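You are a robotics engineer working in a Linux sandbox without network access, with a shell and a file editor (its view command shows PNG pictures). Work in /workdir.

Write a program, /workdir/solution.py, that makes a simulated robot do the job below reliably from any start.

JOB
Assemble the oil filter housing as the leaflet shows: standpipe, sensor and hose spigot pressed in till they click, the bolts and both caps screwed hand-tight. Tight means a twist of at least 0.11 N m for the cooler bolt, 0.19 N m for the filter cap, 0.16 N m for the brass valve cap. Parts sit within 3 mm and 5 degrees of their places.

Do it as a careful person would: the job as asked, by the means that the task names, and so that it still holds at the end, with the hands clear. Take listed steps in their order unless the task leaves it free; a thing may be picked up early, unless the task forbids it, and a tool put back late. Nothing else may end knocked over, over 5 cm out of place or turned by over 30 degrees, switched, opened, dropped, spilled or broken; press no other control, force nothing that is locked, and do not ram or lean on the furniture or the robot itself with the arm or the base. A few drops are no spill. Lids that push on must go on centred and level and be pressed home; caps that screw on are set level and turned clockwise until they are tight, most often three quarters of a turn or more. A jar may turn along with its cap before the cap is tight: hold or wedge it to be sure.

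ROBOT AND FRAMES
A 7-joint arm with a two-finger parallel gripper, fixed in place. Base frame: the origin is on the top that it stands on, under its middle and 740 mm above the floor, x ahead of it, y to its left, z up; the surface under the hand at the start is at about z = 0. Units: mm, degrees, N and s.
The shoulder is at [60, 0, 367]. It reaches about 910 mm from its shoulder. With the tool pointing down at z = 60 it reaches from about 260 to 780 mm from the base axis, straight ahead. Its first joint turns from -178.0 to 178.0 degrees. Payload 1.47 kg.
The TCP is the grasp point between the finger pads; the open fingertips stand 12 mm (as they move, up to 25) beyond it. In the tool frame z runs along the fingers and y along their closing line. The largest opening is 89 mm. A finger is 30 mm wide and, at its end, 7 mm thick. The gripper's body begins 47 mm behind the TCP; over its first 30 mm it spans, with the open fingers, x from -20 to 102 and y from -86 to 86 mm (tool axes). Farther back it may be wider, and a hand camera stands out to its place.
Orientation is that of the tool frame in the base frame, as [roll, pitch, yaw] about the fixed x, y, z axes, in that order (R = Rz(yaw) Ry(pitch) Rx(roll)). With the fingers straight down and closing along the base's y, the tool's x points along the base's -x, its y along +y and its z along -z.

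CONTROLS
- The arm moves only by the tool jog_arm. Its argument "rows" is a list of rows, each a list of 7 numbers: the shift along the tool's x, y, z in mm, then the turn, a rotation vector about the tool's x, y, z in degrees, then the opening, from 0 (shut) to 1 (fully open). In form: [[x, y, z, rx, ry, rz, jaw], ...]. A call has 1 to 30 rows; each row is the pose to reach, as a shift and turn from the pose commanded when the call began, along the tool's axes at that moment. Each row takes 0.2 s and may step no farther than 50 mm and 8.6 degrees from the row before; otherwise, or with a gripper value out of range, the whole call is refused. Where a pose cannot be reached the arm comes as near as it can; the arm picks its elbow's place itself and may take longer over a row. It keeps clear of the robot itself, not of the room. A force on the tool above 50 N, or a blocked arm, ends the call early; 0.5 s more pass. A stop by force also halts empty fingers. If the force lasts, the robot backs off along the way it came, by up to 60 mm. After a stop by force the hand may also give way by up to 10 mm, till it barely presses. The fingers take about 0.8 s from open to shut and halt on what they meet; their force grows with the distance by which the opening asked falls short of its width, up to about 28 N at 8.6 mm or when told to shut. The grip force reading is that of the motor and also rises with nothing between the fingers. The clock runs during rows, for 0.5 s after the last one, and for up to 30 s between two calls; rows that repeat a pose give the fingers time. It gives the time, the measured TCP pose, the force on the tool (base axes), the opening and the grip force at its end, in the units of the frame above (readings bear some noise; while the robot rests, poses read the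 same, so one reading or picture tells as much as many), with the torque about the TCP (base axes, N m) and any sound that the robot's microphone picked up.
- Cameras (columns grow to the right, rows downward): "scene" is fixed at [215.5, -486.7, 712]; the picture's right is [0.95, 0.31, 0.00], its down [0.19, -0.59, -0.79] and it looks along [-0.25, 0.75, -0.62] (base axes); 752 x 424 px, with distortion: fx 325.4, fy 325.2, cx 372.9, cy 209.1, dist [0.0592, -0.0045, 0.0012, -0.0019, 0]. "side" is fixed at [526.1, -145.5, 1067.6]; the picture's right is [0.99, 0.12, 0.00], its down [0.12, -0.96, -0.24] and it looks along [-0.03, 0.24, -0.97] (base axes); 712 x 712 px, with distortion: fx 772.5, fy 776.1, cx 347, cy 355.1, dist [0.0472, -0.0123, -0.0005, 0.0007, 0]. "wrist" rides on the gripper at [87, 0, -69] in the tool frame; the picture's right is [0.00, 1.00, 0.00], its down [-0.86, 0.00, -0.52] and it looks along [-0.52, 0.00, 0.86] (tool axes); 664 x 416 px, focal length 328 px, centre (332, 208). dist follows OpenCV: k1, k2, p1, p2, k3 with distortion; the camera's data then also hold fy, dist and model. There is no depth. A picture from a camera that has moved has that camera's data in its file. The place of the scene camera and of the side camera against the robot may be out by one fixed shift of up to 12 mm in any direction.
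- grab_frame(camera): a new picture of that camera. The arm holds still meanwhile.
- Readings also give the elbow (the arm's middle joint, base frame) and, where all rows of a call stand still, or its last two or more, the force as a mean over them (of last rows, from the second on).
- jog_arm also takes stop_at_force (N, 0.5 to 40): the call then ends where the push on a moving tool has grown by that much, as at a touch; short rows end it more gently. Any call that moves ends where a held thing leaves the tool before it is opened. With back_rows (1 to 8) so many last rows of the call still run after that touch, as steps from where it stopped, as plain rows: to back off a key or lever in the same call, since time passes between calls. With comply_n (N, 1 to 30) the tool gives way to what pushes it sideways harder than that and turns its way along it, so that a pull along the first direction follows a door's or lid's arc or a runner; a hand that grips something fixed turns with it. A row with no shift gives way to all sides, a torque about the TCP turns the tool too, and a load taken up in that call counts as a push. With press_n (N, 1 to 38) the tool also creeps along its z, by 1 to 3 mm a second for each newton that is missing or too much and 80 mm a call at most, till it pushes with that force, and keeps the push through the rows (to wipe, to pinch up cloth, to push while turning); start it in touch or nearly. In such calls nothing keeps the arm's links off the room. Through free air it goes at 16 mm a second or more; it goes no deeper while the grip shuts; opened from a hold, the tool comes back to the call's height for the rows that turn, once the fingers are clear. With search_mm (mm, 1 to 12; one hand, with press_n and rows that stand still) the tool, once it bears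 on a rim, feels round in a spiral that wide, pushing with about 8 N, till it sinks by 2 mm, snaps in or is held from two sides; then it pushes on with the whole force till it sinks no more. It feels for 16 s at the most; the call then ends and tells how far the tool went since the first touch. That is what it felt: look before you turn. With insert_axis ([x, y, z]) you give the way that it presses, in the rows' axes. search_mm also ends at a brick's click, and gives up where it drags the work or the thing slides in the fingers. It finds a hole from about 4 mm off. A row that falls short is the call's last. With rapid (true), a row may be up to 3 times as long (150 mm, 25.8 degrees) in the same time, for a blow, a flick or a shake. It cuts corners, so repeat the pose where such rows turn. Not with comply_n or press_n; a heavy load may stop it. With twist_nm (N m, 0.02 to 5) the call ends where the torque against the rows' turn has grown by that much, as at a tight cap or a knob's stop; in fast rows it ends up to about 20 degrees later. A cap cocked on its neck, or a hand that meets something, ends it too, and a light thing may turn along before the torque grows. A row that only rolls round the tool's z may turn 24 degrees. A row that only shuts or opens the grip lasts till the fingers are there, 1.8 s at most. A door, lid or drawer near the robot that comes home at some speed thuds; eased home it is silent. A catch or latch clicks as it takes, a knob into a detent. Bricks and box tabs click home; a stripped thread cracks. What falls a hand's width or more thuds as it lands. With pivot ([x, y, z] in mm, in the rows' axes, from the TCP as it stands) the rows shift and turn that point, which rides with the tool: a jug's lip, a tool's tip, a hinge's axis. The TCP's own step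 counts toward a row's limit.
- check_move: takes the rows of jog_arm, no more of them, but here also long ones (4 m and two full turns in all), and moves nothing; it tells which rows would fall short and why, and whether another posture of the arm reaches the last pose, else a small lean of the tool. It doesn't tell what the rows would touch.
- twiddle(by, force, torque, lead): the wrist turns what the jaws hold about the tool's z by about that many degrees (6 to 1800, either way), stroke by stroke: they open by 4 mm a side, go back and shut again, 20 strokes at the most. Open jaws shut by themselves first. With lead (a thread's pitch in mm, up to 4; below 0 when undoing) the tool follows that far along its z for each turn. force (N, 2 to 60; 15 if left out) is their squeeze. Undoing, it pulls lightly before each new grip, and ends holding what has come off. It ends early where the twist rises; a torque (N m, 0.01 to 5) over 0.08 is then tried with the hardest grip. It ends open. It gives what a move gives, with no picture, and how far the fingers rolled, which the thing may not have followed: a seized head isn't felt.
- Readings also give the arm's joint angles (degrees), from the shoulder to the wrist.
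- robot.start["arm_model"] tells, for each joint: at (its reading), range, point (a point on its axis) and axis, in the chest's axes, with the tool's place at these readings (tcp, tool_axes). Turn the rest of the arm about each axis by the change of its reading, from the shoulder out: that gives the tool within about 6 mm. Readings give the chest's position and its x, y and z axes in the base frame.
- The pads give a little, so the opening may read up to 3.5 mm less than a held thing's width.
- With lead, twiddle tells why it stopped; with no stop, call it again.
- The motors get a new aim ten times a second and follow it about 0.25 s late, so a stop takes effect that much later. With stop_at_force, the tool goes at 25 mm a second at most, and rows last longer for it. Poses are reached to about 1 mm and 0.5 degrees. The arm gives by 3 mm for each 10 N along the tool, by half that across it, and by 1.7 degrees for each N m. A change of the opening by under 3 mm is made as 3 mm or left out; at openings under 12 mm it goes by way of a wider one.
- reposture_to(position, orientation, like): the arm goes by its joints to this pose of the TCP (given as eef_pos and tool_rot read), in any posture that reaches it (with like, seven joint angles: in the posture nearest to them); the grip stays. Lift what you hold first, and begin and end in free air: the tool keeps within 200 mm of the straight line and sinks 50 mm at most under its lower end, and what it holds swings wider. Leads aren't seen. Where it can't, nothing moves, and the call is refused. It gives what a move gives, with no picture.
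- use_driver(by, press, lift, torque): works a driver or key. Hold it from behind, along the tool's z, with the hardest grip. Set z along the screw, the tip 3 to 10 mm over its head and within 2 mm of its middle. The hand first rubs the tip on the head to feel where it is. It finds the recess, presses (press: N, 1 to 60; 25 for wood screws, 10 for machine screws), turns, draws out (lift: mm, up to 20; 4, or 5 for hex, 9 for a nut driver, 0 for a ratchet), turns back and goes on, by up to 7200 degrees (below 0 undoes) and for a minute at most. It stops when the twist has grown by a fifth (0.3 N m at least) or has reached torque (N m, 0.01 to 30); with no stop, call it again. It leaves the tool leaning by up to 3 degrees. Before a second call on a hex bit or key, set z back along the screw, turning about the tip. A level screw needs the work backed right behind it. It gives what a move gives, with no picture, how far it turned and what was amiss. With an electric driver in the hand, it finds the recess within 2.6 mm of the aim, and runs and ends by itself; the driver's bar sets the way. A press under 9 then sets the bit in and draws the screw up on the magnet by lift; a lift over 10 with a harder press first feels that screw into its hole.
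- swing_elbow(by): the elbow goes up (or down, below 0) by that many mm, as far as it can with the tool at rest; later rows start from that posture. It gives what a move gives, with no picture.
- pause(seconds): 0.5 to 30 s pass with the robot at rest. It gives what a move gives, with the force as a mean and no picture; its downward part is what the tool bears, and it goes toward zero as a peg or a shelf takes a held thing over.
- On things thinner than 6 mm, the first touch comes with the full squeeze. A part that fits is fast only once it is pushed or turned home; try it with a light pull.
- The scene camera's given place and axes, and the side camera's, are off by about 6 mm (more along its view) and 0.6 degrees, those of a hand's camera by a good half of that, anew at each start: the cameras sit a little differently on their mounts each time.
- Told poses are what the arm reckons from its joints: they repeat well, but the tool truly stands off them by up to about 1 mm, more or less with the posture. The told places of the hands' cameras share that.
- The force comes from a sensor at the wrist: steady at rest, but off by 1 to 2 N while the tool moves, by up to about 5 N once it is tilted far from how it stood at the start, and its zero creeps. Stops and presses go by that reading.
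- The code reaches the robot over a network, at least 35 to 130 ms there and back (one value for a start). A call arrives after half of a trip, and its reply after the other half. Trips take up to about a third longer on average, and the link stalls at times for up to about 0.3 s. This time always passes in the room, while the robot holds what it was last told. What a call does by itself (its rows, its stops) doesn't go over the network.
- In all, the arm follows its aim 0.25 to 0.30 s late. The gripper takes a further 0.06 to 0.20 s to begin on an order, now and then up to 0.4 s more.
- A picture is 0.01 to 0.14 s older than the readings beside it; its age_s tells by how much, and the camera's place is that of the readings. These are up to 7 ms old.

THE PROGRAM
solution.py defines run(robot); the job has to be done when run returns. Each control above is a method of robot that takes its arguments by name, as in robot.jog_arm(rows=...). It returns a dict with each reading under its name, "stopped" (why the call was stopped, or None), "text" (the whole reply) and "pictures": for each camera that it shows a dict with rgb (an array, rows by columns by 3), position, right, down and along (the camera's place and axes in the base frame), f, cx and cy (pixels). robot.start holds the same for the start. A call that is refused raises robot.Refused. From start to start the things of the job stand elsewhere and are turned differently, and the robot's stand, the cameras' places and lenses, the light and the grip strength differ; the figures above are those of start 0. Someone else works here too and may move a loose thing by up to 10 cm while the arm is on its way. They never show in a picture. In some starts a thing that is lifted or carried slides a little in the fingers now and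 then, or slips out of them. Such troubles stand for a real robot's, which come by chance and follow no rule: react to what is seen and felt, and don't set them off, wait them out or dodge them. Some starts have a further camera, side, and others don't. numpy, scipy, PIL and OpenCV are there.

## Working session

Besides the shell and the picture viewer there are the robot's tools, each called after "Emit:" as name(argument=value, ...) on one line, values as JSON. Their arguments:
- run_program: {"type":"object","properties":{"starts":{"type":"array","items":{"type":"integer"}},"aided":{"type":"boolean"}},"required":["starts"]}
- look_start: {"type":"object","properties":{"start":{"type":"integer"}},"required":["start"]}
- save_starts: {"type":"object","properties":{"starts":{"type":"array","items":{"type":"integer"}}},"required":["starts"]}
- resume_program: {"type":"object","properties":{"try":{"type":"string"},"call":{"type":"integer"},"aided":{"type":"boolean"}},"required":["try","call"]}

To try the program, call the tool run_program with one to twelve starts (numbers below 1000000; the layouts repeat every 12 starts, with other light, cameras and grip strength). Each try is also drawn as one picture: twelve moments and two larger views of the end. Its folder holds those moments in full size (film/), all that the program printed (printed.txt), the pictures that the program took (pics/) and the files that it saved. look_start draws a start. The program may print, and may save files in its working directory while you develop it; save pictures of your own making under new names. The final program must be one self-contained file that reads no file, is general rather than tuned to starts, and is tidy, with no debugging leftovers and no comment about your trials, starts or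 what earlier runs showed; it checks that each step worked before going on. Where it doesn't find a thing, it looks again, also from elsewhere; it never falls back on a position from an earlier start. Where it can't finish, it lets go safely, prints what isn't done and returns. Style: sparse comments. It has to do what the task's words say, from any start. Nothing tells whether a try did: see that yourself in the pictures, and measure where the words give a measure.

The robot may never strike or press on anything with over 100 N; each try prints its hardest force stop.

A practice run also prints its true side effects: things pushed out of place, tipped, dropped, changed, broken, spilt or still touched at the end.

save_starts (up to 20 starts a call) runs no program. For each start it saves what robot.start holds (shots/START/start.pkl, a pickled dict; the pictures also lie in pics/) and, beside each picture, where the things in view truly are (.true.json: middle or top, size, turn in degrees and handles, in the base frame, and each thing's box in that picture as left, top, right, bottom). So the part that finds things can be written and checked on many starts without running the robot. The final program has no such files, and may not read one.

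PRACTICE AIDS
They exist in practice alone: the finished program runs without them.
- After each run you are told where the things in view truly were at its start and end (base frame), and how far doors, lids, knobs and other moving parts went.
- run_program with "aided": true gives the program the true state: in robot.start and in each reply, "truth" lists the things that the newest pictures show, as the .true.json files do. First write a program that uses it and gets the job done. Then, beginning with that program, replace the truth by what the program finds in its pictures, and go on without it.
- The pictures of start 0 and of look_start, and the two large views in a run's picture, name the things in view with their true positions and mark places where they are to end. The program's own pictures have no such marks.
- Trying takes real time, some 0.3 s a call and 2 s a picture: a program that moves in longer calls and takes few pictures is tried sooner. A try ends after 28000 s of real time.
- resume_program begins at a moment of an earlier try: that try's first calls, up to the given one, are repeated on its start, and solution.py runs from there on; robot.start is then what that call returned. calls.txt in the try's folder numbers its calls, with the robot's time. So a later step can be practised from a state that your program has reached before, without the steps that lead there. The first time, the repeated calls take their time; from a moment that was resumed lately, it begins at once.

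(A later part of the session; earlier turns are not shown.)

```bash
cd /workdir; cat src/e_parts.py src/g_find.py
```

```text
# ---------------------------------------------------------------- finding the parts

# The map in which a part stands out, up to each height along its axis.
LOOKS = {
    "orange seal": [(14, "orange")], "green seal": [(14, "green")], "spring": [(19, "blue")],
    "piston": [(28, "light?")], "brass cap": [(44, "yellow")], "filter": [(72, "dark")], "filter cap": [(80, "dark")],
    "bolt": [(30, "dark?")], "spigot": [(48, "dark?")], "standpipe": [(84, "light")],
    "sensor": [(14.3, "yellow"), (23.8, "light?"), (42, "purple")],
}

# Bands seen across a part: height along the axis, radius, map, and the way along the axis in which it falls.
BANDS = {
    "sensor": [(23.8, 9.1, "purple", -1)],
    "spigot": [(5.6, 7.9, "orange", -1), (8.4, 7.9, "orange", 1)],
}

# The spot by which a part is first noticed: map, radius, height along the axis, least contrast.
SIGNS = {
    "cooler": ("light", 30, 40, 0.12), "filter cap": ("dark", 30, 40, 0.08), "filter": ("yellow", 22, 40, 0.05),
    "standpipe": ("light", 11, 42, 0.1), "brass cap": ("yellow", 13, 22, 0.08), "sensor": ("purple", 9, 33, 0.06),
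    "orange seal": ("orange", 10, 10, 0.08), "green seal": ("green", 9, 10, 0.06), "spring": ("blue", 7, 12, 0.06),
    "spigot": ("dark", 10, 26, 0.07), "piston": ("grey", 7, 20, 0.04), "bolt": ("dark", 7, 19, 0.035),
}

# How far the axis points up when a part lies on its side.
LYING = {"bolt": 0, "sensor": -6, "spigot": -7, "standpipe": -4.5, "filter cap": -3.5, "piston": 0, "spring": 0,
         "brass cap": -2, "filter": 0, "orange seal": 0, "green seal": 0}
USUALLY_LYING = ("bolt", "sensor", "spigot", "standpipe", "filter cap")
FAINT = {"light": 0.014, "dark": 0.014, "blue": 0.08, "grey": 0.015}
BORES = {"orange seal": 7.0, "green seal": 5.0, "filter": 10.7}


def look_at(kind, height):
    return next((look for top, look in LOOKS[kind] if height <= top), LOOKS[kind][-1][1])


@functools.lru_cache(maxsize=None)
def round_outline(kind, rise, distance):
    """The outline of a round part for an eye in its x-z plane, that far and that high from its middle."""
    profile = np.array(PROFILES[kind], float)
    size = np.hypot(profile[-1, 0], 2 * profile[:, 1].max())
    eye = heading(0, rise) * distance + UP * profile[-1, 0] / 2
    spacing, off = np.sqrt(size) / 3.6, eye[0] + 1e-6
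    rows = []
    for (s0, r0), (s1, r1) in zip(profile, profile[1:]):
        cosine = (r0 + (r1 - r0) / max(s1 - s0, 1e-6) * (eye[2] - s0)) / off
        count = int((s1 - s0) / spacing)
        for side in (-1, 1) if count and abs(cosine) < 1 else ():
            out = heading(side * np.degrees(np.arccos(cosine)))
            a, b = out * r0 + UP * s0, out * r1 + UP * s1
            rows += [(a + t * (b - a), unit(b - a), out, (s0 + s1) / 2) for t in (np.arange(count) + 0.5) / count]
    for i, (s, r) in enumerate(profile):
        upper = i == len(profile) - 1 or (i > 0 and profile[i + 1, 1] < r)
        if upper or i == 0 or profile[i - 1, 1] < r:
            way = 1 if upper else -1
            rows += [(out * r + UP * s, np.cross(UP, out), out + way * UP, s - way * 0.1)
                     for out in ring(int(2 * np.pi * r / spacing / 1.3))]
    points, tangents, outward, heights = (np.array(a) for a in zip(*rows))
    sight = unit(points - eye)
    normals = unit(np.cross(tangents, sight))
    normals *= np.sign((normals * outward).sum(1))[:, None]
    ray = (points + normals * 0.7)[:, None] + sight[:, None] * np.linspace(-size, size, 121)[:, None] * 0.7
    inside = np.hypot(ray[..., 0], ray[..., 1]) < np.interp(ray[..., 2], *profile.T, left=-1, right=-1)
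    keep = ~inside.any(1) & (np.abs((tangents * sight).sum(1)) < 0.93)
    outline = Outline(points, tangents, normals, [look_at(kind, s) for s in heights]).only(keep)
    for s, r, look, way in BANDS.get(kind, ()):
        out = np.array([heading(a) for a in np.linspace(-50, 50, 9)])
        if abs(eye[2] - s) < off:
            outline += Outline(out * r + UP * s, np.cross(UP, out), way * UP, look)
    if kind == "filter" and abs(eye[2] - 36) > 36 + off / 3:
        outline += circle(UP * (72 if eye[2] > 36 else 0), BORES[kind], "dark?", 16)
    return outline


def cooler_outline(eye):
    holes = [circle((x, y, FLANGE), 4.6, "dark", 12) for x, y, _ in HOLES["bolt"]]
    (a, b), (c, d) = COOLER_PLATE, COOLER_BLOCK
    outline = join(holes + [rectangle((-a, -b), (a, b), FLANGE, "light"), rectangle((-c, -d), (c, d), COOLER_TOP, "light")])
    return outline.only(~hidden(outline.points, eye, Part("cooler", (0, 0, 0), np.eye(3)).solids()[1:]))


def outline_of(kind):
    def outline_for(view, pos, R):
        eye = (view.eye - pos) @ R
        if kind == "cooler":
            return cooler_outline(eye)
        eye = eye - UP * PROFILES[kind][-1][0] / 2
        o = round_outline(kind, 3 * round(30 - angle(eye, UP) / 3), 1.15 ** round(np.log(norm(eye)) / np.log(1.15)))
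        if kind == "piston" and R[2, 2] > 0.9 and abs(pos[2] - RACK_TOP) < 9:
            # Its polished side mirrors the wood; only the shoulder and the stub stand out.
            o = o.only(o.points[:, 2] > 20.5) + circle(UP * 20, 7, "grey")
            o = Outline(o.points, o.tangents, o.outward, "grey").only((o.points[:, 0] > -5.5) | (o.points[:, 2] > 20.5))
        T = about(UP, yaw_of(eye)).T
        return Outline(o.points @ T, o.tangents @ T, o.outward @ T, o.looks)
    return outline_for


def resting(kind, point, height, R, floor):
    """The part on a floor, with the place at that height along its axis over the point."""
    drop = 0.0
    if kind != "cooler":
        drop = min(s * R[2, 2] - r * np.sqrt(max(0.0, 1 - R[2, 2] ** 2)) for s, r in PROFILES[kind])
    pos = point - R[:, 2] * height
    return Part(kind, (pos[0], pos[1], floor - drop), R)


def attitudes(kind, unusual):
    """The ways in which a part may be turned."""
    if kind == "cooler":
        return [turn(UP * yaw) for yaw in range(0, 180, 6)]
    step = 15 if PROFILES[kind][-1][0] < 45 else 10
    lying = [frame(heading(yaw, LYING[kind]), UP) for yaw in range(0, 360, step)]
    if unusual:
        return lying + [np.eye(3), turn(EX * 180)]
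    return lying if kind in USUALLY_LYING else [np.eye(3)]


def slopes(view, look, scale):
    """The directions in which a map falls, shortened where it falls little."""
    key = (look, scale)
    if key not in view.maps:
        image = blur(view.map(look), 0.8 * scale) - blur(view.map(look), 3.5 * scale)
        g = -np.stack([cv2.Sobel(image, cv2.CV_32F, 1, 0), cv2.Sobel(image, cv2.CV_32F, 0, 1)], -1) / 8 * scale
        view.maps[key] = g / np.sqrt((g * g).sum(-1, keepdims=True) + FAINT.get(look, 0.03) ** 2)
    return view.maps[key]


def agreement(view, outline, pixels, normals, scale):
    """How well the picture falls along each normal at the pixels, from 0 to 1."""
    out = np.zeros(pixels.shape[:-1], np.float32)
    u, v = np.moveaxis(np.clip(pixels.round().astype(int), 0, view.size - 1), -1, 0)
    for look in set(outline.looks):
        i = outline.looks == look
        g = slopes(view, look.rstrip("?"), scale)[v[..., i], u[..., i]]
        along = (g * normals[i]).sum(-1)
        value = along * along / (norm(g) + 1e-6)
        out[..., i] = np.where(along > 0, value, value * 0.75 * look.endswith("?"))
    return out


def search(view, part, reach, solids):
    """The part shifted to where its outline best matches the picture, with that match as its score."""
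    full = outline_of(part.kind)(view, part.pos, part.R)
    outline = visible(view, full, part.pos, part.R, solids)
    if len(outline) < max(8, 0.4 * len(full)):
        return part
    scale = 1 if part.length < 60 and part.radius < 20 else 2
    step = max(1.3 * scale * norm(part.pos - view.eye) / view.focal[0], reach / 12)
    shifts = level_grid((-reach, -reach), (reach + step / 2, reach + step / 2), step, 0).reshape(-1, 3)
    pixels, normals = outline.seen(view, part.pos, part.R)
    moves = view.project(part.middle + shifts) - view.project(part.middle)
    score = agreement(view, outline, pixels + moves[:, None], normals, scale).sum(1) / (len(outline) * 0.75 + len(full) * 0.25)
    found = part.moved(part.pos + shifts[score.argmax()], part.R)
    found.score = float(score.max())
    return found


def rating(view, part, solids):
    """How well a picture bears a part out, and the share of its outline that the picture shows."""
    full = outline_of(part.kind)(view, part.pos, part.R)
    outline = visible(view, full, part.pos, part.R, solids)
    if len(outline) < 8:
        return 0.0, 0.0
    pixels, normals = outline.seen(view, part.pos, part.R)
    near = pixels + np.array([-1.0, 0.0, 1.0])[:, None, None] * normals
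    return float(agreement(view, outline, near, normals, 1).max(0).mean()), len(outline) / len(full)


def refine(views, part, solids, lift=1.0, pitch=0.1, widths=(4, 2.5, 1.5, 1.2)):
    """Fit a part's pose to pictures; lift and pitch tell how far its height and slope may be off."""
    middle = part.middle
    level = np.cross(UP, part.axis)
    level = unit(level) if norm(level) > 0.3 else EX
    upright = abs(part.axis[2]) > 0.95

    def pose_of(x):
        R = turn(UP * x[3]) @ turn(level * x[4] + np.cross(UP, level) * x[5]) @ part.R
        return middle + x[:3] - R[:, 2] * part.length / 2, R

    x = fit_outline(views, outline_of(part.kind), pose_of, (4, 4, lift, 8, pitch, pitch if upright else 0.01), widths, solids)
    found = part.moved(*pose_of(x))
    rated = np.array([rating(v, found, solids) for v in views])
    found.score = float(rated[:, 0] @ rated[:, 1] / max(rated[:, 1].sum(), 0.7))
    return found


def notice(view, kind, world, centre, reach, floors, most):
    """The strongest spots of a part's look within reach of a point, as points on their floors."""
    look, radius, _, least = SIGNS[kind]
    height = {"cooler": 40, "filter": 40, "filter cap": 32}.get(kind, 10)
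    solids, found = world.solids(), []
    for floor in floors:
        middle, span = {RACK_TOP: (world.rack.at([81, 78, 0]), 160), DECK: (world.housing.origin, 190)}.get(floor, (centre, reach))
        grid = level_grid(middle - span - 40, middle + span + 40, radius / 3, floor + height)
        image, seen = view.flatten(view.map(look), grid)
        image = blur(image, 2.4)
        xx, yy, xy = (cv2.Sobel(image, cv2.CV_32F, *order) * 2.9 for order in ((2, 0), (0, 2), (1, 1)))
        strength = np.sqrt(np.maximum(0, xx * yy - xy * xy)) * np.where(xx < 0, 1.0, 0.6 * (kind == "bolt")) * seen
        peak = (strength >= cv2.dilate(strength, np.ones((7, 7)))) & (strength > least)
        points, strength = grid[peak], strength[peak]
        keep = (norm((points - centre)[:, :2]) < reach) & (norm(points - view.eye) < 500)
        points, strength = points[keep], strength[keep]
        if not len(points):
            continue
        keep = (clearance(points, 0.0, solids) > min(radius * 0.4, height - 9)) & ~hidden(points + UP * 4, view.eye, solids)
        for point, value in zip(points[keep], strength[keep]):
            under = world.floor(point)
            if under == floor or (under, floor) == (LEDGE, 0):
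                found.append((value, np.array([point[0], point[1], under])))
    return [point for _, point in sorted(found, key=lambda f: -f[0])[:most]]


def candidates(view, kind, world, centre, reach, unusual=False):
    """The likeliest poses of a kind of part in one picture, best first."""
    _, radius, height, _ = SIGNS[kind]
    solids, out = world.solids(), []
    floors = (0, RACK_TOP, DECK) if unusual else (0, RACK_TOP) if kind in RACK_SEATS else (0,)
    for point in notice(view, kind, world, centre, reach, floors, 14 if kind == "bolt" else 5):
        near = [s for s in solids if s.distance(point + UP * 10) < 130]
        span = {"standpipe": 38, "spigot": 14, "cooler": 50, "filter cap": 26, "filter": 26}.get(kind, 10)
        tried = []
        for R in attitudes(kind, unusual):
            floor = point[2] - 5 * (point[2] == RACK_TOP and kind in ("piston", "spring") and R[2, 2] > 0.9)
            tried.append(search(view, resting(kind, point, height, R, floor), span, ()))
        best = max(tried, key=lambda p: p.score)
        if best.score > 0.3:
            out.append(refine([view], best, near, widths=(3, 2, 1.5)))
    return sorted(out, key=lambda p: -p.score)


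# ---------------------------------------------------------------- looking for things

NEEDED = {"cooler": 1, "filter cap": 1, "filter": 1, "standpipe": 1, "brass cap": 1, "sensor": 1, "orange seal": 2,
          "green seal": 2, "spring": 1, "spigot": 1, "piston": 1, "bolt": 4}


class Scout:
    """Keeps the world's picture of the bench up to date."""

    def __init__(self, arm, world):
        self.arm, self.world = arm, world

    def look(self, *arguments, **options):
        return self.arm.look(*arguments, **options)

    def find_station(self):
        """Find the rack, the housing and the leaflet, and calibrate the hand camera."""
        arm, world = self.arm, self.world
        views = []
        for rack in self.rack_guesses():
            world.rack, world.housing = rack, Place(rack.at([-160, 85, 0]), rack.yaw)
            try:
                views = [self.look(world.housing.at([60, 0, 30]), 420, upper=120)]
            except Failed:
                continue
            score, housing = spot_housing(views[0], world.housing)
            if score > 0.7:
                break
        else:
            raise Failed("the housing was not found")
        quality, pos, R = register(views[0], housing_outline(), housing, 8, (0, -2, 2), [])
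        world.housing = housing = Place(pos[:2], yaw_of(R[:, 0]))
        views.append(self.look(housing.at([-60, 115, 10]), 430, (30, 15, 45), upper=120,
                               prefer=lambda axes: 2 * (1 - abs(axes[:, 0] @ housing.R[:, 0]))))
        world.leaflet = find_leaflet(views, housing, world.housing_solids() + STAND)
        close = []
        for slants in ((0, 15, 30), (35, 25, 15), (35, 25, 15), (35, 25, 15), (10, 25, 0)):
            close.append(self.look(housing.at([-15, -20, DECK]), 225, slants, avoid=close,
                                   prefer=lambda axes: sum(2 * max(0, axes[:, 0] @ v.axes[:, 0]) ** 2 for v in close)))
        arm.mount, world.housing = calibrate(close, housing, world.housing_solids()[-1:])
        views += close + [self.look(world.rack.at([81, 78, RACK_TOP]), 270)]
        for view in views:
            view.remount(arm.mount)
        quality, world.rack = fit_rack(views, world.rack, world.housing_solids() + STAND, 40)
        say("station", world.housing.origin, world.housing.yaw, "rack", round(quality, 2))  #DBG
        return views

    def rack_guesses(self):
        """Where the rack may be: first by the fixed cameras, then by a look round with the hand."""
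        pictures = self.arm.robot.start["pictures"]
        for camera in sorted(pictures):
            score, place = spot_rack(self.arm.make_view(pictures[camera], camera))
            if score > 0.7:
                yield place
        for bearing in (0, 45, 90, -45, -90):
            self.world.rack = self.world.housing = None
            try:
                views = [self.look(heading(bearing) * 520, 620, (15, 30), upper=120), self.arm.view("scene")]
            except Failed:
                continue
            for view in views:
                score, place = spot_rack(view)
                if score > 0.6:
                    yield place

    def missing(self, kinds):
        return [k for k in kinds if sum(p.kind == k for p in self.world.parts) < NEEDED[k]]

    def weigh(self, part, views):
        """Fit a part to the nearest of the pictures that should show it."""
        solids = [s for s in self.world.solids() if s.distance(part.middle) < 250]
        views = sorted(views, key=lambda v: norm(v.eye - part.middle))
        views = [v for v in views if norm(v.eye - part.middle) < 480 and v.shows(v.project(part.middle), -20)
                 and rating(v, part, solids)[1] > 0.55][:5]
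        lying = part.lying
        spread = max([angle(a.eye - part.middle, b.eye - part.middle) for a in views for b in views] + [0])
        found = refine(views, part, solids, 2.5 if spread > 25 else 0.7, 9 if lying and spread > 25 else 0.1) if views else part
        found.views = views
        found.score *= self.plausible(found)
        return found

    def plausible(self, part):
        """Whether a part could lie there: in nothing else and on something."""
        balls = part.balls()
        fixed = self.world.solids(cup=False)
        room = clearance(balls[:, :3] @ part.R.T + part.pos, balls[:, 3], fixed)
        return (-7.0 if part.kind in ("piston", "spring") else -3.5) < room.min() < 4.5

    def examine(self, part, views=(), count=2):
        """Look at a part from near, from across its axis if it lies, and fit it again."""
        across = np.cross(UP, part.axis)
        views = list(views)
        for _ in range(count):
            near = [v for v in views if norm(v.eye - part.middle) < 300]
            view = self.look(part.middle, 205, (25, 10, 38), avoid=near, upper=part.radius + 3,
                             prefer=lambda axes: 2.5 * (abs(across @ across) * 0.42 - abs(axes[:, 2] @ across)))
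            views.append(view)
        return views

    def survey(self, kinds, views, centre=None, reach=640, unusual=False):
        """Look over the bench until all parts of these kinds are known. Tells whether they are."""
        world = self.world
        cells, worth = self.cells(centre, reach)
        centre = world.housing.origin if centre is None else centre
        views, done, leads, doubtful = list(views), 0, [], []
        for _ in range(45):
            for view in views[done:]:
                worth *= np.where(self.covered(view, cells), 0.12, 1.0)
                for kind in self.missing(kinds):
                    leads += self.at_seats(view, kind) + candidates(view, kind, world, centre, reach, unusual)
                    leads = self.sift(leads, views, kind)
            done = len(views)
            leads = [p for p in leads if p.kind in self.missing(kinds) and self.plausible(p)
                     and all(p.kind != d.kind or norm(p.middle - d.middle) > 10 for d in doubtful)]
            if not self.missing(kinds):
                return True
            best = max(leads, key=lambda p: p.score, default=None)
            density = np.exp(-(norm(cells[:, None] - cells) / 110) ** 2) @ worth * np.sqrt(worth)
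            if best is not None and best.score > min(0.72, 0.5 + density.max() / 25):
                leads.remove(best)
                try:
                    close = self.examine(best)
                except Failed:
                    close = []
                views += close
                found = self.weigh(best, close or views)
                say("examined", found.kind, round(best.score, 2), round(found.score, 2), found.middle)  #DBG
                (world.parts if found.score > 0.72 else doubtful).append(found)
            elif density.max() > 0.12:
                target = cells[density.argmax()]
                worth[norm(cells - target) < 40] *= 0.3
                try:
                    views.append(self.look(target, min(330, 200 + reach / 2), upper=3))
                except Failed:
                    worth[norm(cells - target) < 70] = 0
            else:
                break
        for part in sorted(doubtful, key=lambda p: -p.score):
            if part.score > 0.58 and self.missing([part.kind]) and self.plausible(part):
                world.parts.append(part)
        return not self.missing(kinds)

    def at_seats(self, view, kind):
        seats = [Part(kind, self.world.rack.at(seat), np.eye(3)) for seat in RACK_SEATS.get(kind, ())]
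        solids = self.world.solids()
        return [refine([view], p, solids) for p in seats if norm(view.eye - p.pos) < 400 and view.shows(view.project(p.pos))]

    def sift(self, leads, views, kind):
        """Weigh the new leads of a kind against all pictures, and take the sure ones as found."""
        keep = [p for p in leads if p.kind != kind]
        for part in sorted((p for p in leads if p.kind == kind), key=lambda p: -p.score):
            if part.score < 0.5 or any(p.kind == kind and norm(p.middle - part.middle) < 4 and p.axis @ part.axis > 0.9 for p in keep):
                continue
            if not part.views:
                part = self.weigh(part, views)
            if part.score > (0.8 if len(part.views) > 1 else 0.88) and self.missing([kind]):
                say("found", kind, round(part.score, 2), len(part.views), part.middle)  #DBG
                self.world.parts.append(part)
            elif part.score > 0.5:
                keep.append(part)
        return keep

    def cells(self, centre, reach):
        """Points where a part could lie, and how much each is worth a look."""
        world = self.world
        if centre is None:
            local = level_grid((-570, -360), (541, 361), 30, 0).reshape(-1, 3)
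            cells, spread = world.housing.at(local), norm(local / (470, 290, 1))
        else:
            cells = level_grid(centre - reach, centre + reach + 1, 25, 0).reshape(-1, 3)
            spread = norm((cells - centre)[:, :2]) / reach * 1.25
        cells[:, 2] = [world.floor(c) + 10 for c in cells]
        keep = (clearance(cells, 0.0, world.solids()) > 4) & (spread < 1.35) & (norm(cells - SHOULDER) < 1050)
        if world.leaflet is not None:
            x, y, _ = world.leaflet.local(cells).T
            keep &= (y < 0) | (np.abs(x) > LEAFLET[0] / 2)
        return cells[keep], np.exp(-spread[keep] ** 4)

    def covered(self, view, cells):
        around = cells[:, None] + ring(4) * 14
        seen = view.shows(view.project(around), 12).all(1) & (norm(cells - view.eye) < 430)
        if seen.any():
            solids = self.world.solids()
            inside = clearance(around[seen], 0.0, solids) < 2
            seen[seen] = (~hidden(around[seen], view.eye, solids) | inside).all(1)
        return seen
```

```bash
cd /workdir; cat src/h_plan.py src/j_job.py src/y_debug.py x_try.py x_find.py
```

```text
# ---------------------------------------------------------------- choosing grips

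# The stretch of each part's axis that may be gripped, and its width there.
GRIPPED = {
    "orange seal": (0, 14, 21), "green seal": (0, 14, 17), "cooler": (14, 47, 57), "bolt": (19, 30, 16),
    "sensor": (24, 42, 17.6), "spigot": (17, 48, 18), "standpipe": (15, 75, 20.2), "piston": (0, 20, 14),
    "spring": (0, 19, 13), "brass cap": (11, 44, 26), "filter": (0, 72, 47), "filter cap": (15, 63, 58.5),
}
PAD = (15.5, 40.0)


class Seat:
    """Where a part goes: its foot at rest, the height to pass over, and the rim that the fingers stay above."""

    def __init__(self, kind, pos, R, mouth, rim, least):
        self.part, self.mouth, self.rim, self.least = Part(kind, pos, R), mouth, rim, least
        self.round = kind != "cooler"


class Grip:
    """A way to hold a part: its pose in the tool's frame, and how wide the fingers stand."""

    def __init__(self, held, width, cost=0.0):
        self.held, self.width, self.cost = held, width, cost

    def tool_poses(self, part, spins):
        R = part.R @ about(UP, np.asarray(spins, float)) @ self.held.R.T
        return part.pos - R @ self.held.pos, R

    def reach_down(self):
        """The lowest height along the part's axis to which the fingertips reach."""
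        corners = np.array([(x, 0, tip_of(self.width)) for x in (-PAD[0], PAD[0])])
        return float(((corners - self.held.pos) @ self.held.axis).min())


def grips(part, floor, lowest, leans, lengthwise=False, most=7):
    """Grips across a part's axis whose fingertips stay above the floor and above that height on the part."""
    low, high, width = GRIPPED[part.kind]
    width = 2 * COOLER_BLOCK[0] if lengthwise else width
    tip, out = tip_of(width), []
    heights = np.linspace(low, high, int(high - low) + 1)
    wider = [] if part.kind == "cooler" else [
        (s, b) for (s0, r0), (s1, r1) in zip(PROFILES[part.kind], PROFILES[part.kind][1:]) if min(r0, r1) > width / 2 + 1
        for s in np.linspace(s0, s1, 4) for b in np.linspace(-1, 1, 9) * np.sqrt(min(r0, r1) ** 2 - width ** 2 / 4)]
    wider = np.array(wider or [(1e3, 0)])
    for lean in leans:
        R = turn(EY * (180 - lean))
        along, across = R[[0, 2], 2], R[[0, 2], 0]
        s, b = (a.ravel() for a in np.meshgrid(np.arange(low - 14, high + 16, 1.5 if high - low < 35 else 3),
                                               np.arange(-30, 30.1, 1 if width < 30 else 3)))
        foot = (0, tip) - s[:, None] * along - b[:, None] * across

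        def inside(points, margin):
            x, z = np.moveaxis(foot[:, None] + points[:, :1] * along + points[:, 1:] * across, -1, 0)
            return (np.abs(x) < PAD[0] + margin) & (z < tip + margin) & (z > tip - PAD[1] - margin)

        touch = inside(np.column_stack([heights, 0 * heights]), -1.5)
        length = touch.sum(1)
        centre = touch @ heights / np.maximum(length, 1)
        edge = np.array([PAD[0], -PAD[0]])
        corner_s, corner_b = s[:, None] + edge * along[0], b[:, None] + edge * across[0]
        side = np.sign(across[1] + 1e-9) * np.sqrt(max(0.0, 1 - part.axis[2] ** 2))
        over = (part.pos[2] + corner_s * part.axis[2] - corner_b * side).min(1) - floor
        x, z = (foot + centre[:, None] * along).T
        cost = (2.5 * np.maximum(0, 1 - length / min(18, high - low)) + np.maximum(0, 1 - (tip - z) / min(12, width / 2))
                + np.abs(x) / 40 + np.abs(centre - part.length / 2) / 60 + np.maximum(0, 2.2 - over) * 0.4
                + np.maximum(0, lowest[1] - corner_s.min(1)) * 0.12)
        good = (length >= min(4, high - low)) & (over > 1.0) & (corner_s.min(1) > lowest[0]) & ~inside(wider, 1.3).any(1)
        taken = []
        for i in np.flatnonzero(good)[np.argsort(cost[good])]:
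            if all(norm(foot[i] - foot[j]) > max(3.5, (high - low) / 7) for j in taken):
                grip = Grip(Part(part.kind, (foot[i, 0], 0, foot[i, 1]), R @ turn(UP * 90 * lengthwise)), width, cost[i] + lengthwise)
                if min((s.distance(BODY_BALLS[:, :3]) - BODY_BALLS[:, 3]).min() for s in grip.held.solids()) > 3:
                    out.append(grip)
                taken.append(i)
                if len(taken) == most:
                    break
    return out


def pose_costs(p, R, solids):
    """What it costs the arm to reach each pose; infinite where it cannot."""
    out = np.full(len(p), np.inf)
    for i in range(0, len(p), 200):
        q, cost = postures(p[i:i + 200], R[i:i + 200], 12.0)
        rows, best = np.arange(len(q))[:, None], np.argsort(cost, 1)[:, :10:2]
        q, cost = q[rows, best], cost[rows, best]
        some = np.isfinite(cost)
        if some.any():
            room = arm_clearance(q[some], solids)
            cost[some] += np.where(room > 3, (30 - room) / 15, np.inf)
        out[i:i + 200] = cost.min(1)
    return out


def tightness(room, least):
    return np.where(room > least, 1.5 / (np.maximum(room, least) + 0.3), np.inf)


def opening_costs(p, R, width, solids, own=()):
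    """How tight it is for the open hand at each pose, and the opening to come in with."""
    cost, openings = np.full(len(p), np.inf), np.zeros(len(p))
    for extra, penalty in ((14, 0.0), (6, 0.8)) + ((24, 0.2),) * bool(own):
        opening = min(OPEN, width + extra)
        tried = tightness(hand_clearance(p, R, hand_balls(opening), solids), 0.7) + penalty
        if own:
            balls = finger_balls(opening)
            points = balls[:, :3] @ np.swapaxes(R, 1, 2) + p[:, None]
            tried += tightness(np.min([s.distance(points) - balls[:, 3] for s in own], (0, 2)), 1.2)
        openings, cost = np.where(tried < cost, opening, openings), np.minimum(tried, cost)
    return cost, openings


class Move:
    """A straight way in: the tool's orientation, its points from high to deep, and the posture at the first."""

    def __init__(self, grip, R, points, q, opening=None, cost=0.0):
        self.grip, self.R, self.points, self.q, self.opening, self.cost = grip, R, points, q, opening, cost


class Planner:
    def __init__(self, arm, world):
        self.arm, self.world = arm, world

    def way_in(self, p, R, hand, solids, rise=0.0, straight=0.0):
        """Points from over the clutter down to a pose, and the posture to begin in, or None."""
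        lowest = p[2] + (hand[:, :3] @ R[2] - hand[:, 3]).min()
        height = max(HEADROOM + 8 - lowest, rise + 12, 45)
        inward = unit((SHOULDER - p) * (1, 1, 0))
        ways = [UP, unit(UP - R[:, 2]), UP + inward * 0.5, UP - inward * 0.5, unit(UP * 0.4 - R[:, 2])]
        here = hand_clearance(p, R, hand, solids)
        for way in ways:
            turning = p + UP * straight
            points = np.array([turning + way * (height - straight) / max(way[2], 0.55), turning, p])
            points = np.vstack([points[0], (points[0] + turning) / 2, points[1:]])
            dense = np.vstack([np.linspace(a, b, 8) for a, b in zip(points, points[1:])])
            room = hand_clearance(dense, R[None], hand, solids)
            if room.min() < min(here - 0.3, 2.5) or room[0] < 5:
                continue
            found = line_posture(points, R, solids, self.arm.q)
            if found is not None:
                return points, found[0][0]
        return None

    def depth(self, grip, seat):
        """How far short of its seat a part has to be let go for the fingers to stay above the rim."""
        return max(0.0, seat.rim + 1.2 - seat.part.pos[2] - grip.reach_down())

    def placings(self, grip, seat, solids, spins):
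        p, R = grip.tool_poses(seat.part, spins)
        p = p + UP * self.depth(grip, seat)
        room = np.minimum(*(hand_clearance(p, R, hand_balls(gap), solids) for gap in (grip.width, min(OPEN, grip.width + 8))))
        return p, R, tightness(room, 0.6)

    def place(self, grip, seat, without=()):
        """The way to bring a part held in that grip to its seat, or None."""
        solids = self.world.solids(without)
        p, R, cost = self.placings(grip, seat, solids, np.arange(0, 360, 7.5 if seat.round else 180))
        some = np.isfinite(cost)
        cost[some] += pose_costs(p[some], R[some], solids)
        for i in np.argsort(cost)[:min(10, np.isfinite(cost).sum())]:
            rise = seat.mouth - seat.part.pos[2] - self.depth(grip, seat)
            lowest = (p[i] + R[i] @ grip.held.pos)[2]
            way = self.way_in(p[i], R[i], hand_balls(min(OPEN, grip.width + 8)), solids,
                              max(rise, HEADROOM - lowest), rise + 8)
            if way is not None:
                return Move(grip, R[i], *way)
        return None

    def pick(self, part, seat, skip=0):
        """The way to take a part so that it can then be brought to its seat, or None."""
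        solids, lying = self.world.solids([part]), part.lying
        if lying:
            part.R = frame(part.axis, UP)
        floor = self.world.floor(part.pos + part.axis * np.mean(GRIPPED[part.kind][:2]))
        free = seat.rim + 1.2 - seat.part.pos[2]
        leans = (55, 62, 69, 76, 83, 90, 98, -45, -55) if lying else (0, 12, -12, 24, -24, 35, -35, 45, -45, 58)
        spins = (0, 12, -12, 180, 192, 168) if lying else np.arange(0, 360, 15 if seat.round else 180)
        choice = grips(part, floor, (free - seat.least, free), leans)
        if not seat.round:
            choice += grips(part, floor, (free - seat.least, free), leans, True)
        options, arm_costs = [], {}

        def arm_cost(key, p, R, cost):
            known = arm_costs.setdefault(key, np.full(len(p), np.nan))
            some = np.isfinite(cost) & np.isnan(known)
            known[some] = pose_costs(p[some], R[some], solids)
            return np.where(np.isfinite(cost), cost + known, np.inf)

        for grip in choice:
            lean = 90 - round(angle(grip.held.axis, EX)) if grip.held.axis[2] < 0.01 else 98
            key = (lean, grip.width) if seat.round else grip
            p, R = grip.tool_poses(part, spins)
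            cost, openings = opening_costs(p, R, grip.width, solids)
            cost = arm_cost(("pick", key), p, R, cost + np.abs(R[:, 2, 1]) * 4)
            if np.isfinite(cost).any():
                there = arm_cost(("place", key), *self.placings(grip, seat, solids, np.arange(0, 360, 15 if seat.round else 180)))
                cost += there.min() + grip.cost + (0 if lying else abs(lean) / 30)
                options += [(cost[i], grip, p[i], R[i], openings[i]) for i in np.argsort(cost)[:3] if np.isfinite(cost[i])]
        placeable = {}
        for cost, grip, p, R, opening in sorted(options, key=lambda o: o[0])[:40]:
            way = self.way_in(p, R, hand_balls(opening, grip.held), solids, 0, 8) if placeable.get(grip, True) else None
            if way is not None and grip not in placeable:
                placeable[grip] = self.place(grip, seat, [part])
            if way is not None and placeable[grip] and (skip := skip - 1) < 0:
                return Move(grip, R, *way, opening, cost)
        return None

    def snatches(self, part):
        """Ways to take a part merely to move it: across its axis or by its ends, best first."""
        solids = self.world.solids([part])
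        low, high, width = GRIPPED[part.kind]
        level = unit(part.axis * (1, 1, 0)) if part.lying else part.R[:, 0]
        ways = [(np.cross(UP, level), part.pos + part.axis * s, width, 0.0) for s in np.linspace(low + 3, high - 3, 3)]
        if not part.lying:
            ways = [(heading(yaw_of(level) + a), c, w, k) for _, c, w, k in ways for a in (range(0, 180, 30) if part.kind != "cooler" else (90,))]
        elif part.length < OPEN - 4:
            ways.append((level, part.middle, part.length + 1.5, 0.6))
        options = []
        for closing, centre, width, penalty in ways:
            poses = []
            for side, tilt, roll, skew in itertools.product((1, -1), (0, 15, -15, 28, -28, 40, -40), (0, 12, -12, 24, -24), (0, 14, -14)):
                R = turn(UP * skew) @ frame(-UP, np.cross(UP, closing) * side) @ turn(EY * tilt) @ turn(EX * roll)
                for x, depth in itertools.product((0, 7, -7, 12, -12), np.array([2.5, 4.5, 7, 11]) * max(1, min(width, 2 * part.radius) / 24)):
                    poses.append((centre - R @ (x, 0, tip_of(width) - depth), R, penalty + abs(tilt) / 50 + abs(roll) / 15
                                  + abs(skew) / 10 + (abs(x) / 12) ** 2 + 5 / depth))
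            p, R, cost = (np.array(a) for a in zip(*poses))
            corners = np.array([(x, y, tip_of(width)) for x in (-15, 15) for y in (-width / 2 - 9, width / 2 + 9)])
            keep = np.flatnonzero((R[:, 2] @ corners.T).min(1) + p[:, 2] > self.world.floor(centre) * (not part.lying) + 0.7)
            keep = keep[np.argsort(cost[keep])]
            for some in np.array_split(keep, max(1, len(keep) // 400)):
                tight, openings = opening_costs(p[some], R[some], width, solids, part.solids())
                total = cost[some] + tight
                free = np.isfinite(total)
                total[free] += pose_costs(p[some][free], R[some][free], solids)
                options += [(c, width, p[i], R[i], o) for c, i, o in zip(total, some, openings) if np.isfinite(c)]
                if np.isfinite(total).sum() > 25:
                    break
        for cost, width, p, R, opening in sorted(options, key=lambda o: o[0])[:60]:
            grip = Grip(Part(part.kind, R.T @ (part.pos - p), R.T @ part.R), width)
            way = self.way_in(p, R, hand_balls(opening, grip.held), solids, 0, 8)
            if way is not None:
                yield Move(grip, R, *way, opening, cost)

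    def free_spots(self, part):
        """Clear places on the bench within easy reach, best first."""
        world = self.world
        spots = world.housing.at(level_grid((-330, -235), (401, 150), 24, 12).reshape(-1, 3))
        room = np.min([s.distance(spots) for s in world.solids([part])], 0) - part.length / 2
        cost = (((norm((spots - SHOULDER)[:, :2]) - 430) / 170) ** 2 + 70 / np.maximum(room, 1)
                + norm(spots - world.housing.origin) / 500)
        taken = []
        for i in np.argsort(cost)[:(room > 35).sum()]:
            if room[i] > 35 and all(norm(spots[i] - t) > 90 for t in taken):
                taken.append(spots[i])
        return [spot * (1, 1, 0) for spot in taken[:4]]

    def lay_down(self, part, move, seats):
        """The way to put a part down where it can be taken well for one of the seats, or None."""
        solids, best = self.world.solids([part]), (np.inf, None)
        balls = part.balls()
        sink = ((balls[:, :3] @ part.R[2]) - balls[:, 3]).min() + part.pos[2]
        for spot in self.free_spots(part):
            for yaw in range(0, 360, 40):
                T = turn(UP * yaw)
                laid = part.moved(spot + T @ (part.pos - part.middle * (1, 1, 0)) - UP * sink, T @ part.R)
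                R = T @ move.R
                p = laid.pos - R @ move.grip.held.pos + UP
                hand = hand_balls(min(OPEN, move.grip.width + 16))
                p[2] += max(0.0, 1.2 - (p[2] + (hand[:, :3] @ R[2] - hand[:, 3]).min()))
                way = self.way_in(p, R, hand_balls(min(OPEN, move.grip.width + 16), move.grip.held), solids, 0, 8)
                if way is None:
                    continue
                if part.lying:
                    laid = resting(part.kind, laid.middle, part.length / 2, frame(heading(yaw_of(laid.axis), LYING[part.kind]), UP), 0)
                planner = Planner(self.arm, self.world.instead(part, laid))
                cost = min((m.cost for m in (planner.pick(laid, seat) for seat in seats) if m), default=99.0)
                if cost < best[0]:
                    best = (cost, Move(move.grip, R, *way, None, cost))
            if best[0] < 7:
                break
        return best[1]


# ---------------------------------------------------------------- the job

def seats_of(world, kind):
    h = world.housing
    if kind in ("orange seal", "green seal"):
        rows = [(x, y, DECK - 10, DECK, DECK, 4) for x, y, _ in HOLES[kind]]
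    elif kind == "bolt":
        rows = [(x, y, DECK + FLANGE - 18.8, DECK + FLANGE, DECK + FLANGE, 9) for x, y, _ in HOLES[kind]]
    elif kind in ("sensor", "spigot"):
        rows = [(x, y, DECK - 14, DECK, DECK, 4) for x, y, _ in HOLES[kind]]
    else:
        rows = [{"cooler": (0, 0, DECK, DECK + 6, DECK + FLANGE, 0), "standpipe": (*BORE, DECK - 10, RIM, RIM, 2),
                 "piston": (*BOSS, DECK - 14, BOSS_TOP, BOSS_TOP, 12), "spring": (*BOSS, DECK + 6, BOSS_TOP + 6, BOSS_TOP + 5, 3),
                 "brass cap": (*BOSS, DECK, 70, BOSS_TOP, 0), "filter": (*BORE, DECK + 4, DECK + 75, RIM, 0),
                 "filter cap": (*BORE, RIM - 10.5, DECK + 77, RIM, 0)}[kind]]
    return [Seat(kind, h.at((x, y, z)), h.R, mouth, rim, least) for x, y, z, mouth, rim, least in rows]


class Job:
    def __init__(self, robot):
        self.world = World()
        self.arm = Arm(robot, self.world)
        self.scout = Scout(self.arm, self.world)
        self.planner = Planner(self.arm, self.world)

    def refit(self, part, view):
        """Fit a part to a new picture too. Returns None if it is not where it was."""
        solids = [s for s in self.world.solids([part]) if s.distance(part.middle) < 250]
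        alone = refine([view], search(view, part, 5, solids), solids, 0.3)
        say("refit", part.kind, round(alone.score, 2), alone.middle - part.middle, round(angle(alone.axis, part.axis), 1))  #DBG
        if alone.score < 0.55:
            return False
        if norm(alone.middle - part.middle) > 3 or angle(alone.axis, part.axis) > 9:
            part.views = []
        part.views = sorted(part.views + [view], key=lambda v: norm(v.eye - part.middle))[:4]
        several = len(part.views) > 1
        lying = part.lying
        found = refine(part.views, alone, solids, 1.5 if several and lying else 0.2, 6 if several and lying else 0.1, (2.5, 1.5, 1.2))
        part.pos, part.R, part.score = found.pos, found.R, found.score
        say("   ->", part.middle, "rise", round(90 - angle(part.axis, UP), 1), round(part.score, 2), len(part.views))  #DBG
        return True

    def take(self, part, seat):
        arm, world = self.arm, self.world
        if part.lying:
            self.refit(part, self.scout.examine(part, part.views, 1)[-1])
        move = self.planner.pick(part, seat)
        if move is None:
            raise Failed(f"there is no way to take the {part.kind}")
        arm.set_gap(max(move.opening, min(OPEN, move.grip.width + 40)))
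        arm.go(move.q)
        arm.slide(move.points[0], move.R)
        before = part.moved(part.pos, part.R)
        self.refit(part, arm.view())
        T = swing(before.axis, part.axis) if seat.round else part.R @ before.R.T
        R, points = T @ move.R, move.points + (part.middle + T @ (move.points[-1] - before.middle) - move.points[-1])
        arm.opening = move.opening
        arm.slide(points[1], R)
        arm.settle(points[2], R)
        stop = arm.slide(points[3] + arm.aim[0] - points[2], step=3, rest=1, stop_at_force=5)
        say("down", stop, arm.p - points[3], arm.force)  #DBG
        p, R = arm.p, arm.R
        arm.set_gap(0)
        say("shut", arm.gap, arm.reply["finger_force"], arm.force, arm.p - p)  #DBG
        pos, axis = R.T @ (part.pos - p), R.T @ part.axis
        held = Part(part.kind, pos, swing(axis, axis * (1, 0, 1)) @ R.T @ part.R)
        held.pos = (pos + axis * part.length / 2) * (1, 0, 1) - held.axis * part.length / 2
        world.parts.remove(part)
        arm.load = held
        arm.slide(points[2], step=6)
        arm.slide(points[0])
        say("lifted", arm.gap, arm.force)  #DBG
        return Grip(held, arm.gap)

    def check_hold(self, view):
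        arm, held = self.arm, self.arm.load

        def pose_of(x):
            R = arm.R @ turn(EY * x[3]) @ held.R
            return arm.p + arm.R @ (held.middle + x[:3]) - R[:, 2] * held.length / 2, R

        x = fit_outline([view], outline_of(held.kind), pose_of, (1.5, 0.4, 1.5, 4), (4, 2.5, 1.5, 1.2))
        say("in hand", x, rating(view, held.moved(*pose_of(x)), []))  #DBG
        return x

    def bring(self, grip, seat):
        arm, world = self.arm, self.world
        move = self.planner.place(grip, seat)
        if move is None:
            raise Failed("no way to seat")
        arm.go(move.q)
        arm.slide(move.points[0], move.R)
        arm.slide(move.points[1])
        arm.settle(move.points[2], move.R)
        view = arm.view()
        self.check_hold(view)
        carried = grip.held.moved(arm.p + arm.R @ grip.held.pos, arm.R @ grip.held.R)
        outline = housing_outline()
        h = world.housing
        solids = world.solids() + carried.solids()
        x = fit_outline([view], lambda *_: outline, level_pose(h.origin, h.R), (1, 1, 1, 0.2), (3, 2, 1.2), solids)
        say("housing shift", x, support(view, outline, h.origin + x[:3], h.R, solids))  #DBG
        return move, x[:3]
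import pickle, time  #DBG
np.set_printoptions(precision=2, suppress=True, linewidth=170)  #DBG
KEPT = []  #DBG
TRACE = open("trace.txt", "w")  #DBG
COUNT = [0]  #DBG
def trace(arm, name, arguments):  #DBG
    r = arm.reply; COUNT[0] += 1  #DBG
    a = {k: v for k, v in arguments.items() if k not in ("rows", "position", "orientation", "like")}  #DBG
    extra = [l for l in r["text"].split("\n") if not l.startswith(("t:", "eef_pos", "tool_rot", "contact_force", "moment", "finger_", "joint", "elbow", "chest"))]  #DBG
    dev = f"dev {np.abs(arm.q - arguments['like']).max():.0f}" if "like" in arguments else (np.array(arguments["rows"][-1]), len(arguments["rows"])) if "rows" in arguments else ""  #DBG
    if "like" in arguments and np.abs(arm.q - arguments["like"]).max() > 9: print("   DEVIATED", COUNT[0], "from", getattr(arm, "last_q", None), "like", np.array(arguments["like"]), "got", arm.q, file=TRACE)  #DBG
    arm.last_q = arm.q  #DBG
    print(COUNT[0], r["t"], name[:7], dev, a, "p", arm.p, "F", arm.force, "M", r["moment"], "gap", arm.gap, r["finger_force"], r["stopped"] or "", " | ".join(extra), file=TRACE, flush=True)  #DBG
def keep_view(arm, view, picture, camera):  #DBG
    COUNT[0] += 1  #DBG
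    view.number = len(KEPT); KEPT.append(COUNT[0])  #DBG
    print(COUNT[0], "picture", view.number, camera, file=TRACE, flush=True)  #DBG
    with open("views.pkl", "ab") as f:  #DBG
        pickle.dump(dict(call=COUNT[0], camera=camera, picture={**picture, "rgb": cv2.imencode(".png", picture["rgb"])[1]}, p=arm.p, R=arm.R, gap=arm.gap, q=arm.q, mount=arm.mount, load=arm.load and (arm.load.kind, arm.load.pos, arm.load.R), places=[w and (w.origin, w.yaw) for w in (arm.world.housing, arm.world.rack, arm.world.leaflet)], parts=[(w.kind, w.pos, w.R, w.fitted) for w in arm.world.parts], truth=arm.reply.get("truth")), f)  #DBG
def say(*words):  #DBG
    print(f"[{COUNT[0]}]", *words); print("##", *words, file=TRACE, flush=True)  #DBG
NAMES={'cooler bolt':'bolt','white standpipe':'standpipe','oil pressure sensor':'sensor','filter cap':'filter cap','oil filter':'filter','new oil cooler':'cooler','large orange seal':'orange seal','small green seal':'green seal','valve piston':'piston','valve spring':'spring','brass valve cap':'brass cap'}
def tell(job,kind):
    h=job.world.housing
    r=job.arm.robot.grab_frame(camera='side'); COUNT[0]+=1
    say('TRUTH',[(h.local(t['centre']).round(1).tolist(),t.get('tilt'),t.get('foot_top_z')) for t in r.get('truth',[]) if NAMES.get(t['name'])==kind and norm(h.local(t['centre'])[:2]-(-50,-20))<140])
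def probe(job,kind,seat,force=6):
    arm,world=job.arm,job.world
    part=min(world.loose(kind),key=lambda p:norm(p.pos-seat.part.pos))
    grip=job.take(part,seat)
    move,shift=job.bring(grip,seat)
    shift[2]=0
    arm.settle(move.points[2]+shift,move.R)
    stop=arm.slide(move.points[3]+shift+arm.aim[0]-move.points[2]-shift,step=2,rest=2,stop_at_force=force)
    say('insert',kind,stop,'foot',world.housing.local(arm.p+arm.R@grip.held.pos),'F',arm.force,'gap',arm.gap)
    arm.aim=(arm.p,arm.R) if stop else arm.aim
    arm.set_gap(min(OPEN,grip.width+9)); arm.load=None
    arm.slide(move.points[2],step=8); arm.slide(move.points[0])
    p=seat.part.moved(seat.part.pos,seat.part.R); p.fitted=True; world.parts.append(p)
    arm.view(); tell(job,kind)
    return p
def press(job,part,force):
    arm,world=job.arm,job.world
    arm.set_gap(0)
    top=part.pos+UP*part.length
    best=None
    solids=world.solids([part])
    for yaw in range(0,360,30):
        R=frame(-UP,heading(yaw)); p=top+UP*25
        if hand_clearance(p,R,hand_balls(0),solids)<.2: continue
        f=line_posture(np.array([p+UP*50,p]),R,solids,arm.q)
        if f and (best is None or f[1]<best[0]): best=(f[1],R,f[0][0],p)
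    _,R,q,p=best
    arm.go(q); arm.settle(p+UP*20,R)
    stop=arm.slide(p-UP*8,step=3,rest=1,stop_at_force=3)
    say('touch',stop,'tip z',arm.p[2]-tip_of(0),arm.force)
    for f in force:
        stop=arm.jog([arm.aim]*10,press_n=f)
        say('press',f,stop,'tip z',arm.p[2]-tip_of(0),arm.force,arm.reply['text'].split('\n')[-1][:200] if 'click' in arm.reply['text'] else '')
    arm.slide(p+UP*50); tell(job,part.kind)
def run(robot):
    job=Job(robot); world=job.world
    views=job.scout.find_station()
    job.scout.survey(list(NEEDED),views)
    for kind in ('orange seal','green seal'):
        for seat in seats_of(world,kind):
            p=probe(job,kind,seat)
            if len(world.fitted(kind))==1: press(job,p,(5,15))
    p=probe(job,'cooler',seats_of(world,'cooler')[0],10)
    for seat in seats_of(world,'bolt'):
        p=probe(job,'bolt',seat)
    for kind in ('sensor','spigot','standpipe'):
        p=probe(job,kind,seats_of(world,kind)[0]); press(job,p,(8,16,24,34))
    for kind in ('piston','spring','brass cap','filter','filter cap'):
        p=probe(job,kind,seats_of(world,kind)[0])
NAMES={'cooler bolt':'bolt','white standpipe':'standpipe','oil pressure sensor':'sensor','filter cap':'filter cap','oil filter':'filter','new oil cooler':'cooler','large orange seal':'orange seal','small green seal':'green seal','valve piston':'piston','valve spring':'spring','brass valve cap':'brass cap'}
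def run(robot):
    world=World(); arm=Arm(robot,world); scout=Scout(arm,world)
    t0=time.process_time()
    views=scout.find_station()
    ok=scout.survey(list(NEEDED),views)
    say('ok',ok,scout.missing(NEEDED),'views',len(KEPT),'cpu',round(time.process_time()-t0))
    arm.view()
    T=robot.start['truth']
    say([(p.kind,round(min(norm(p.middle-t['centre']) for t in T if NAMES.get(t['name'])==p.kind))) for p in world.parts if p.kind!='spigot'])
```

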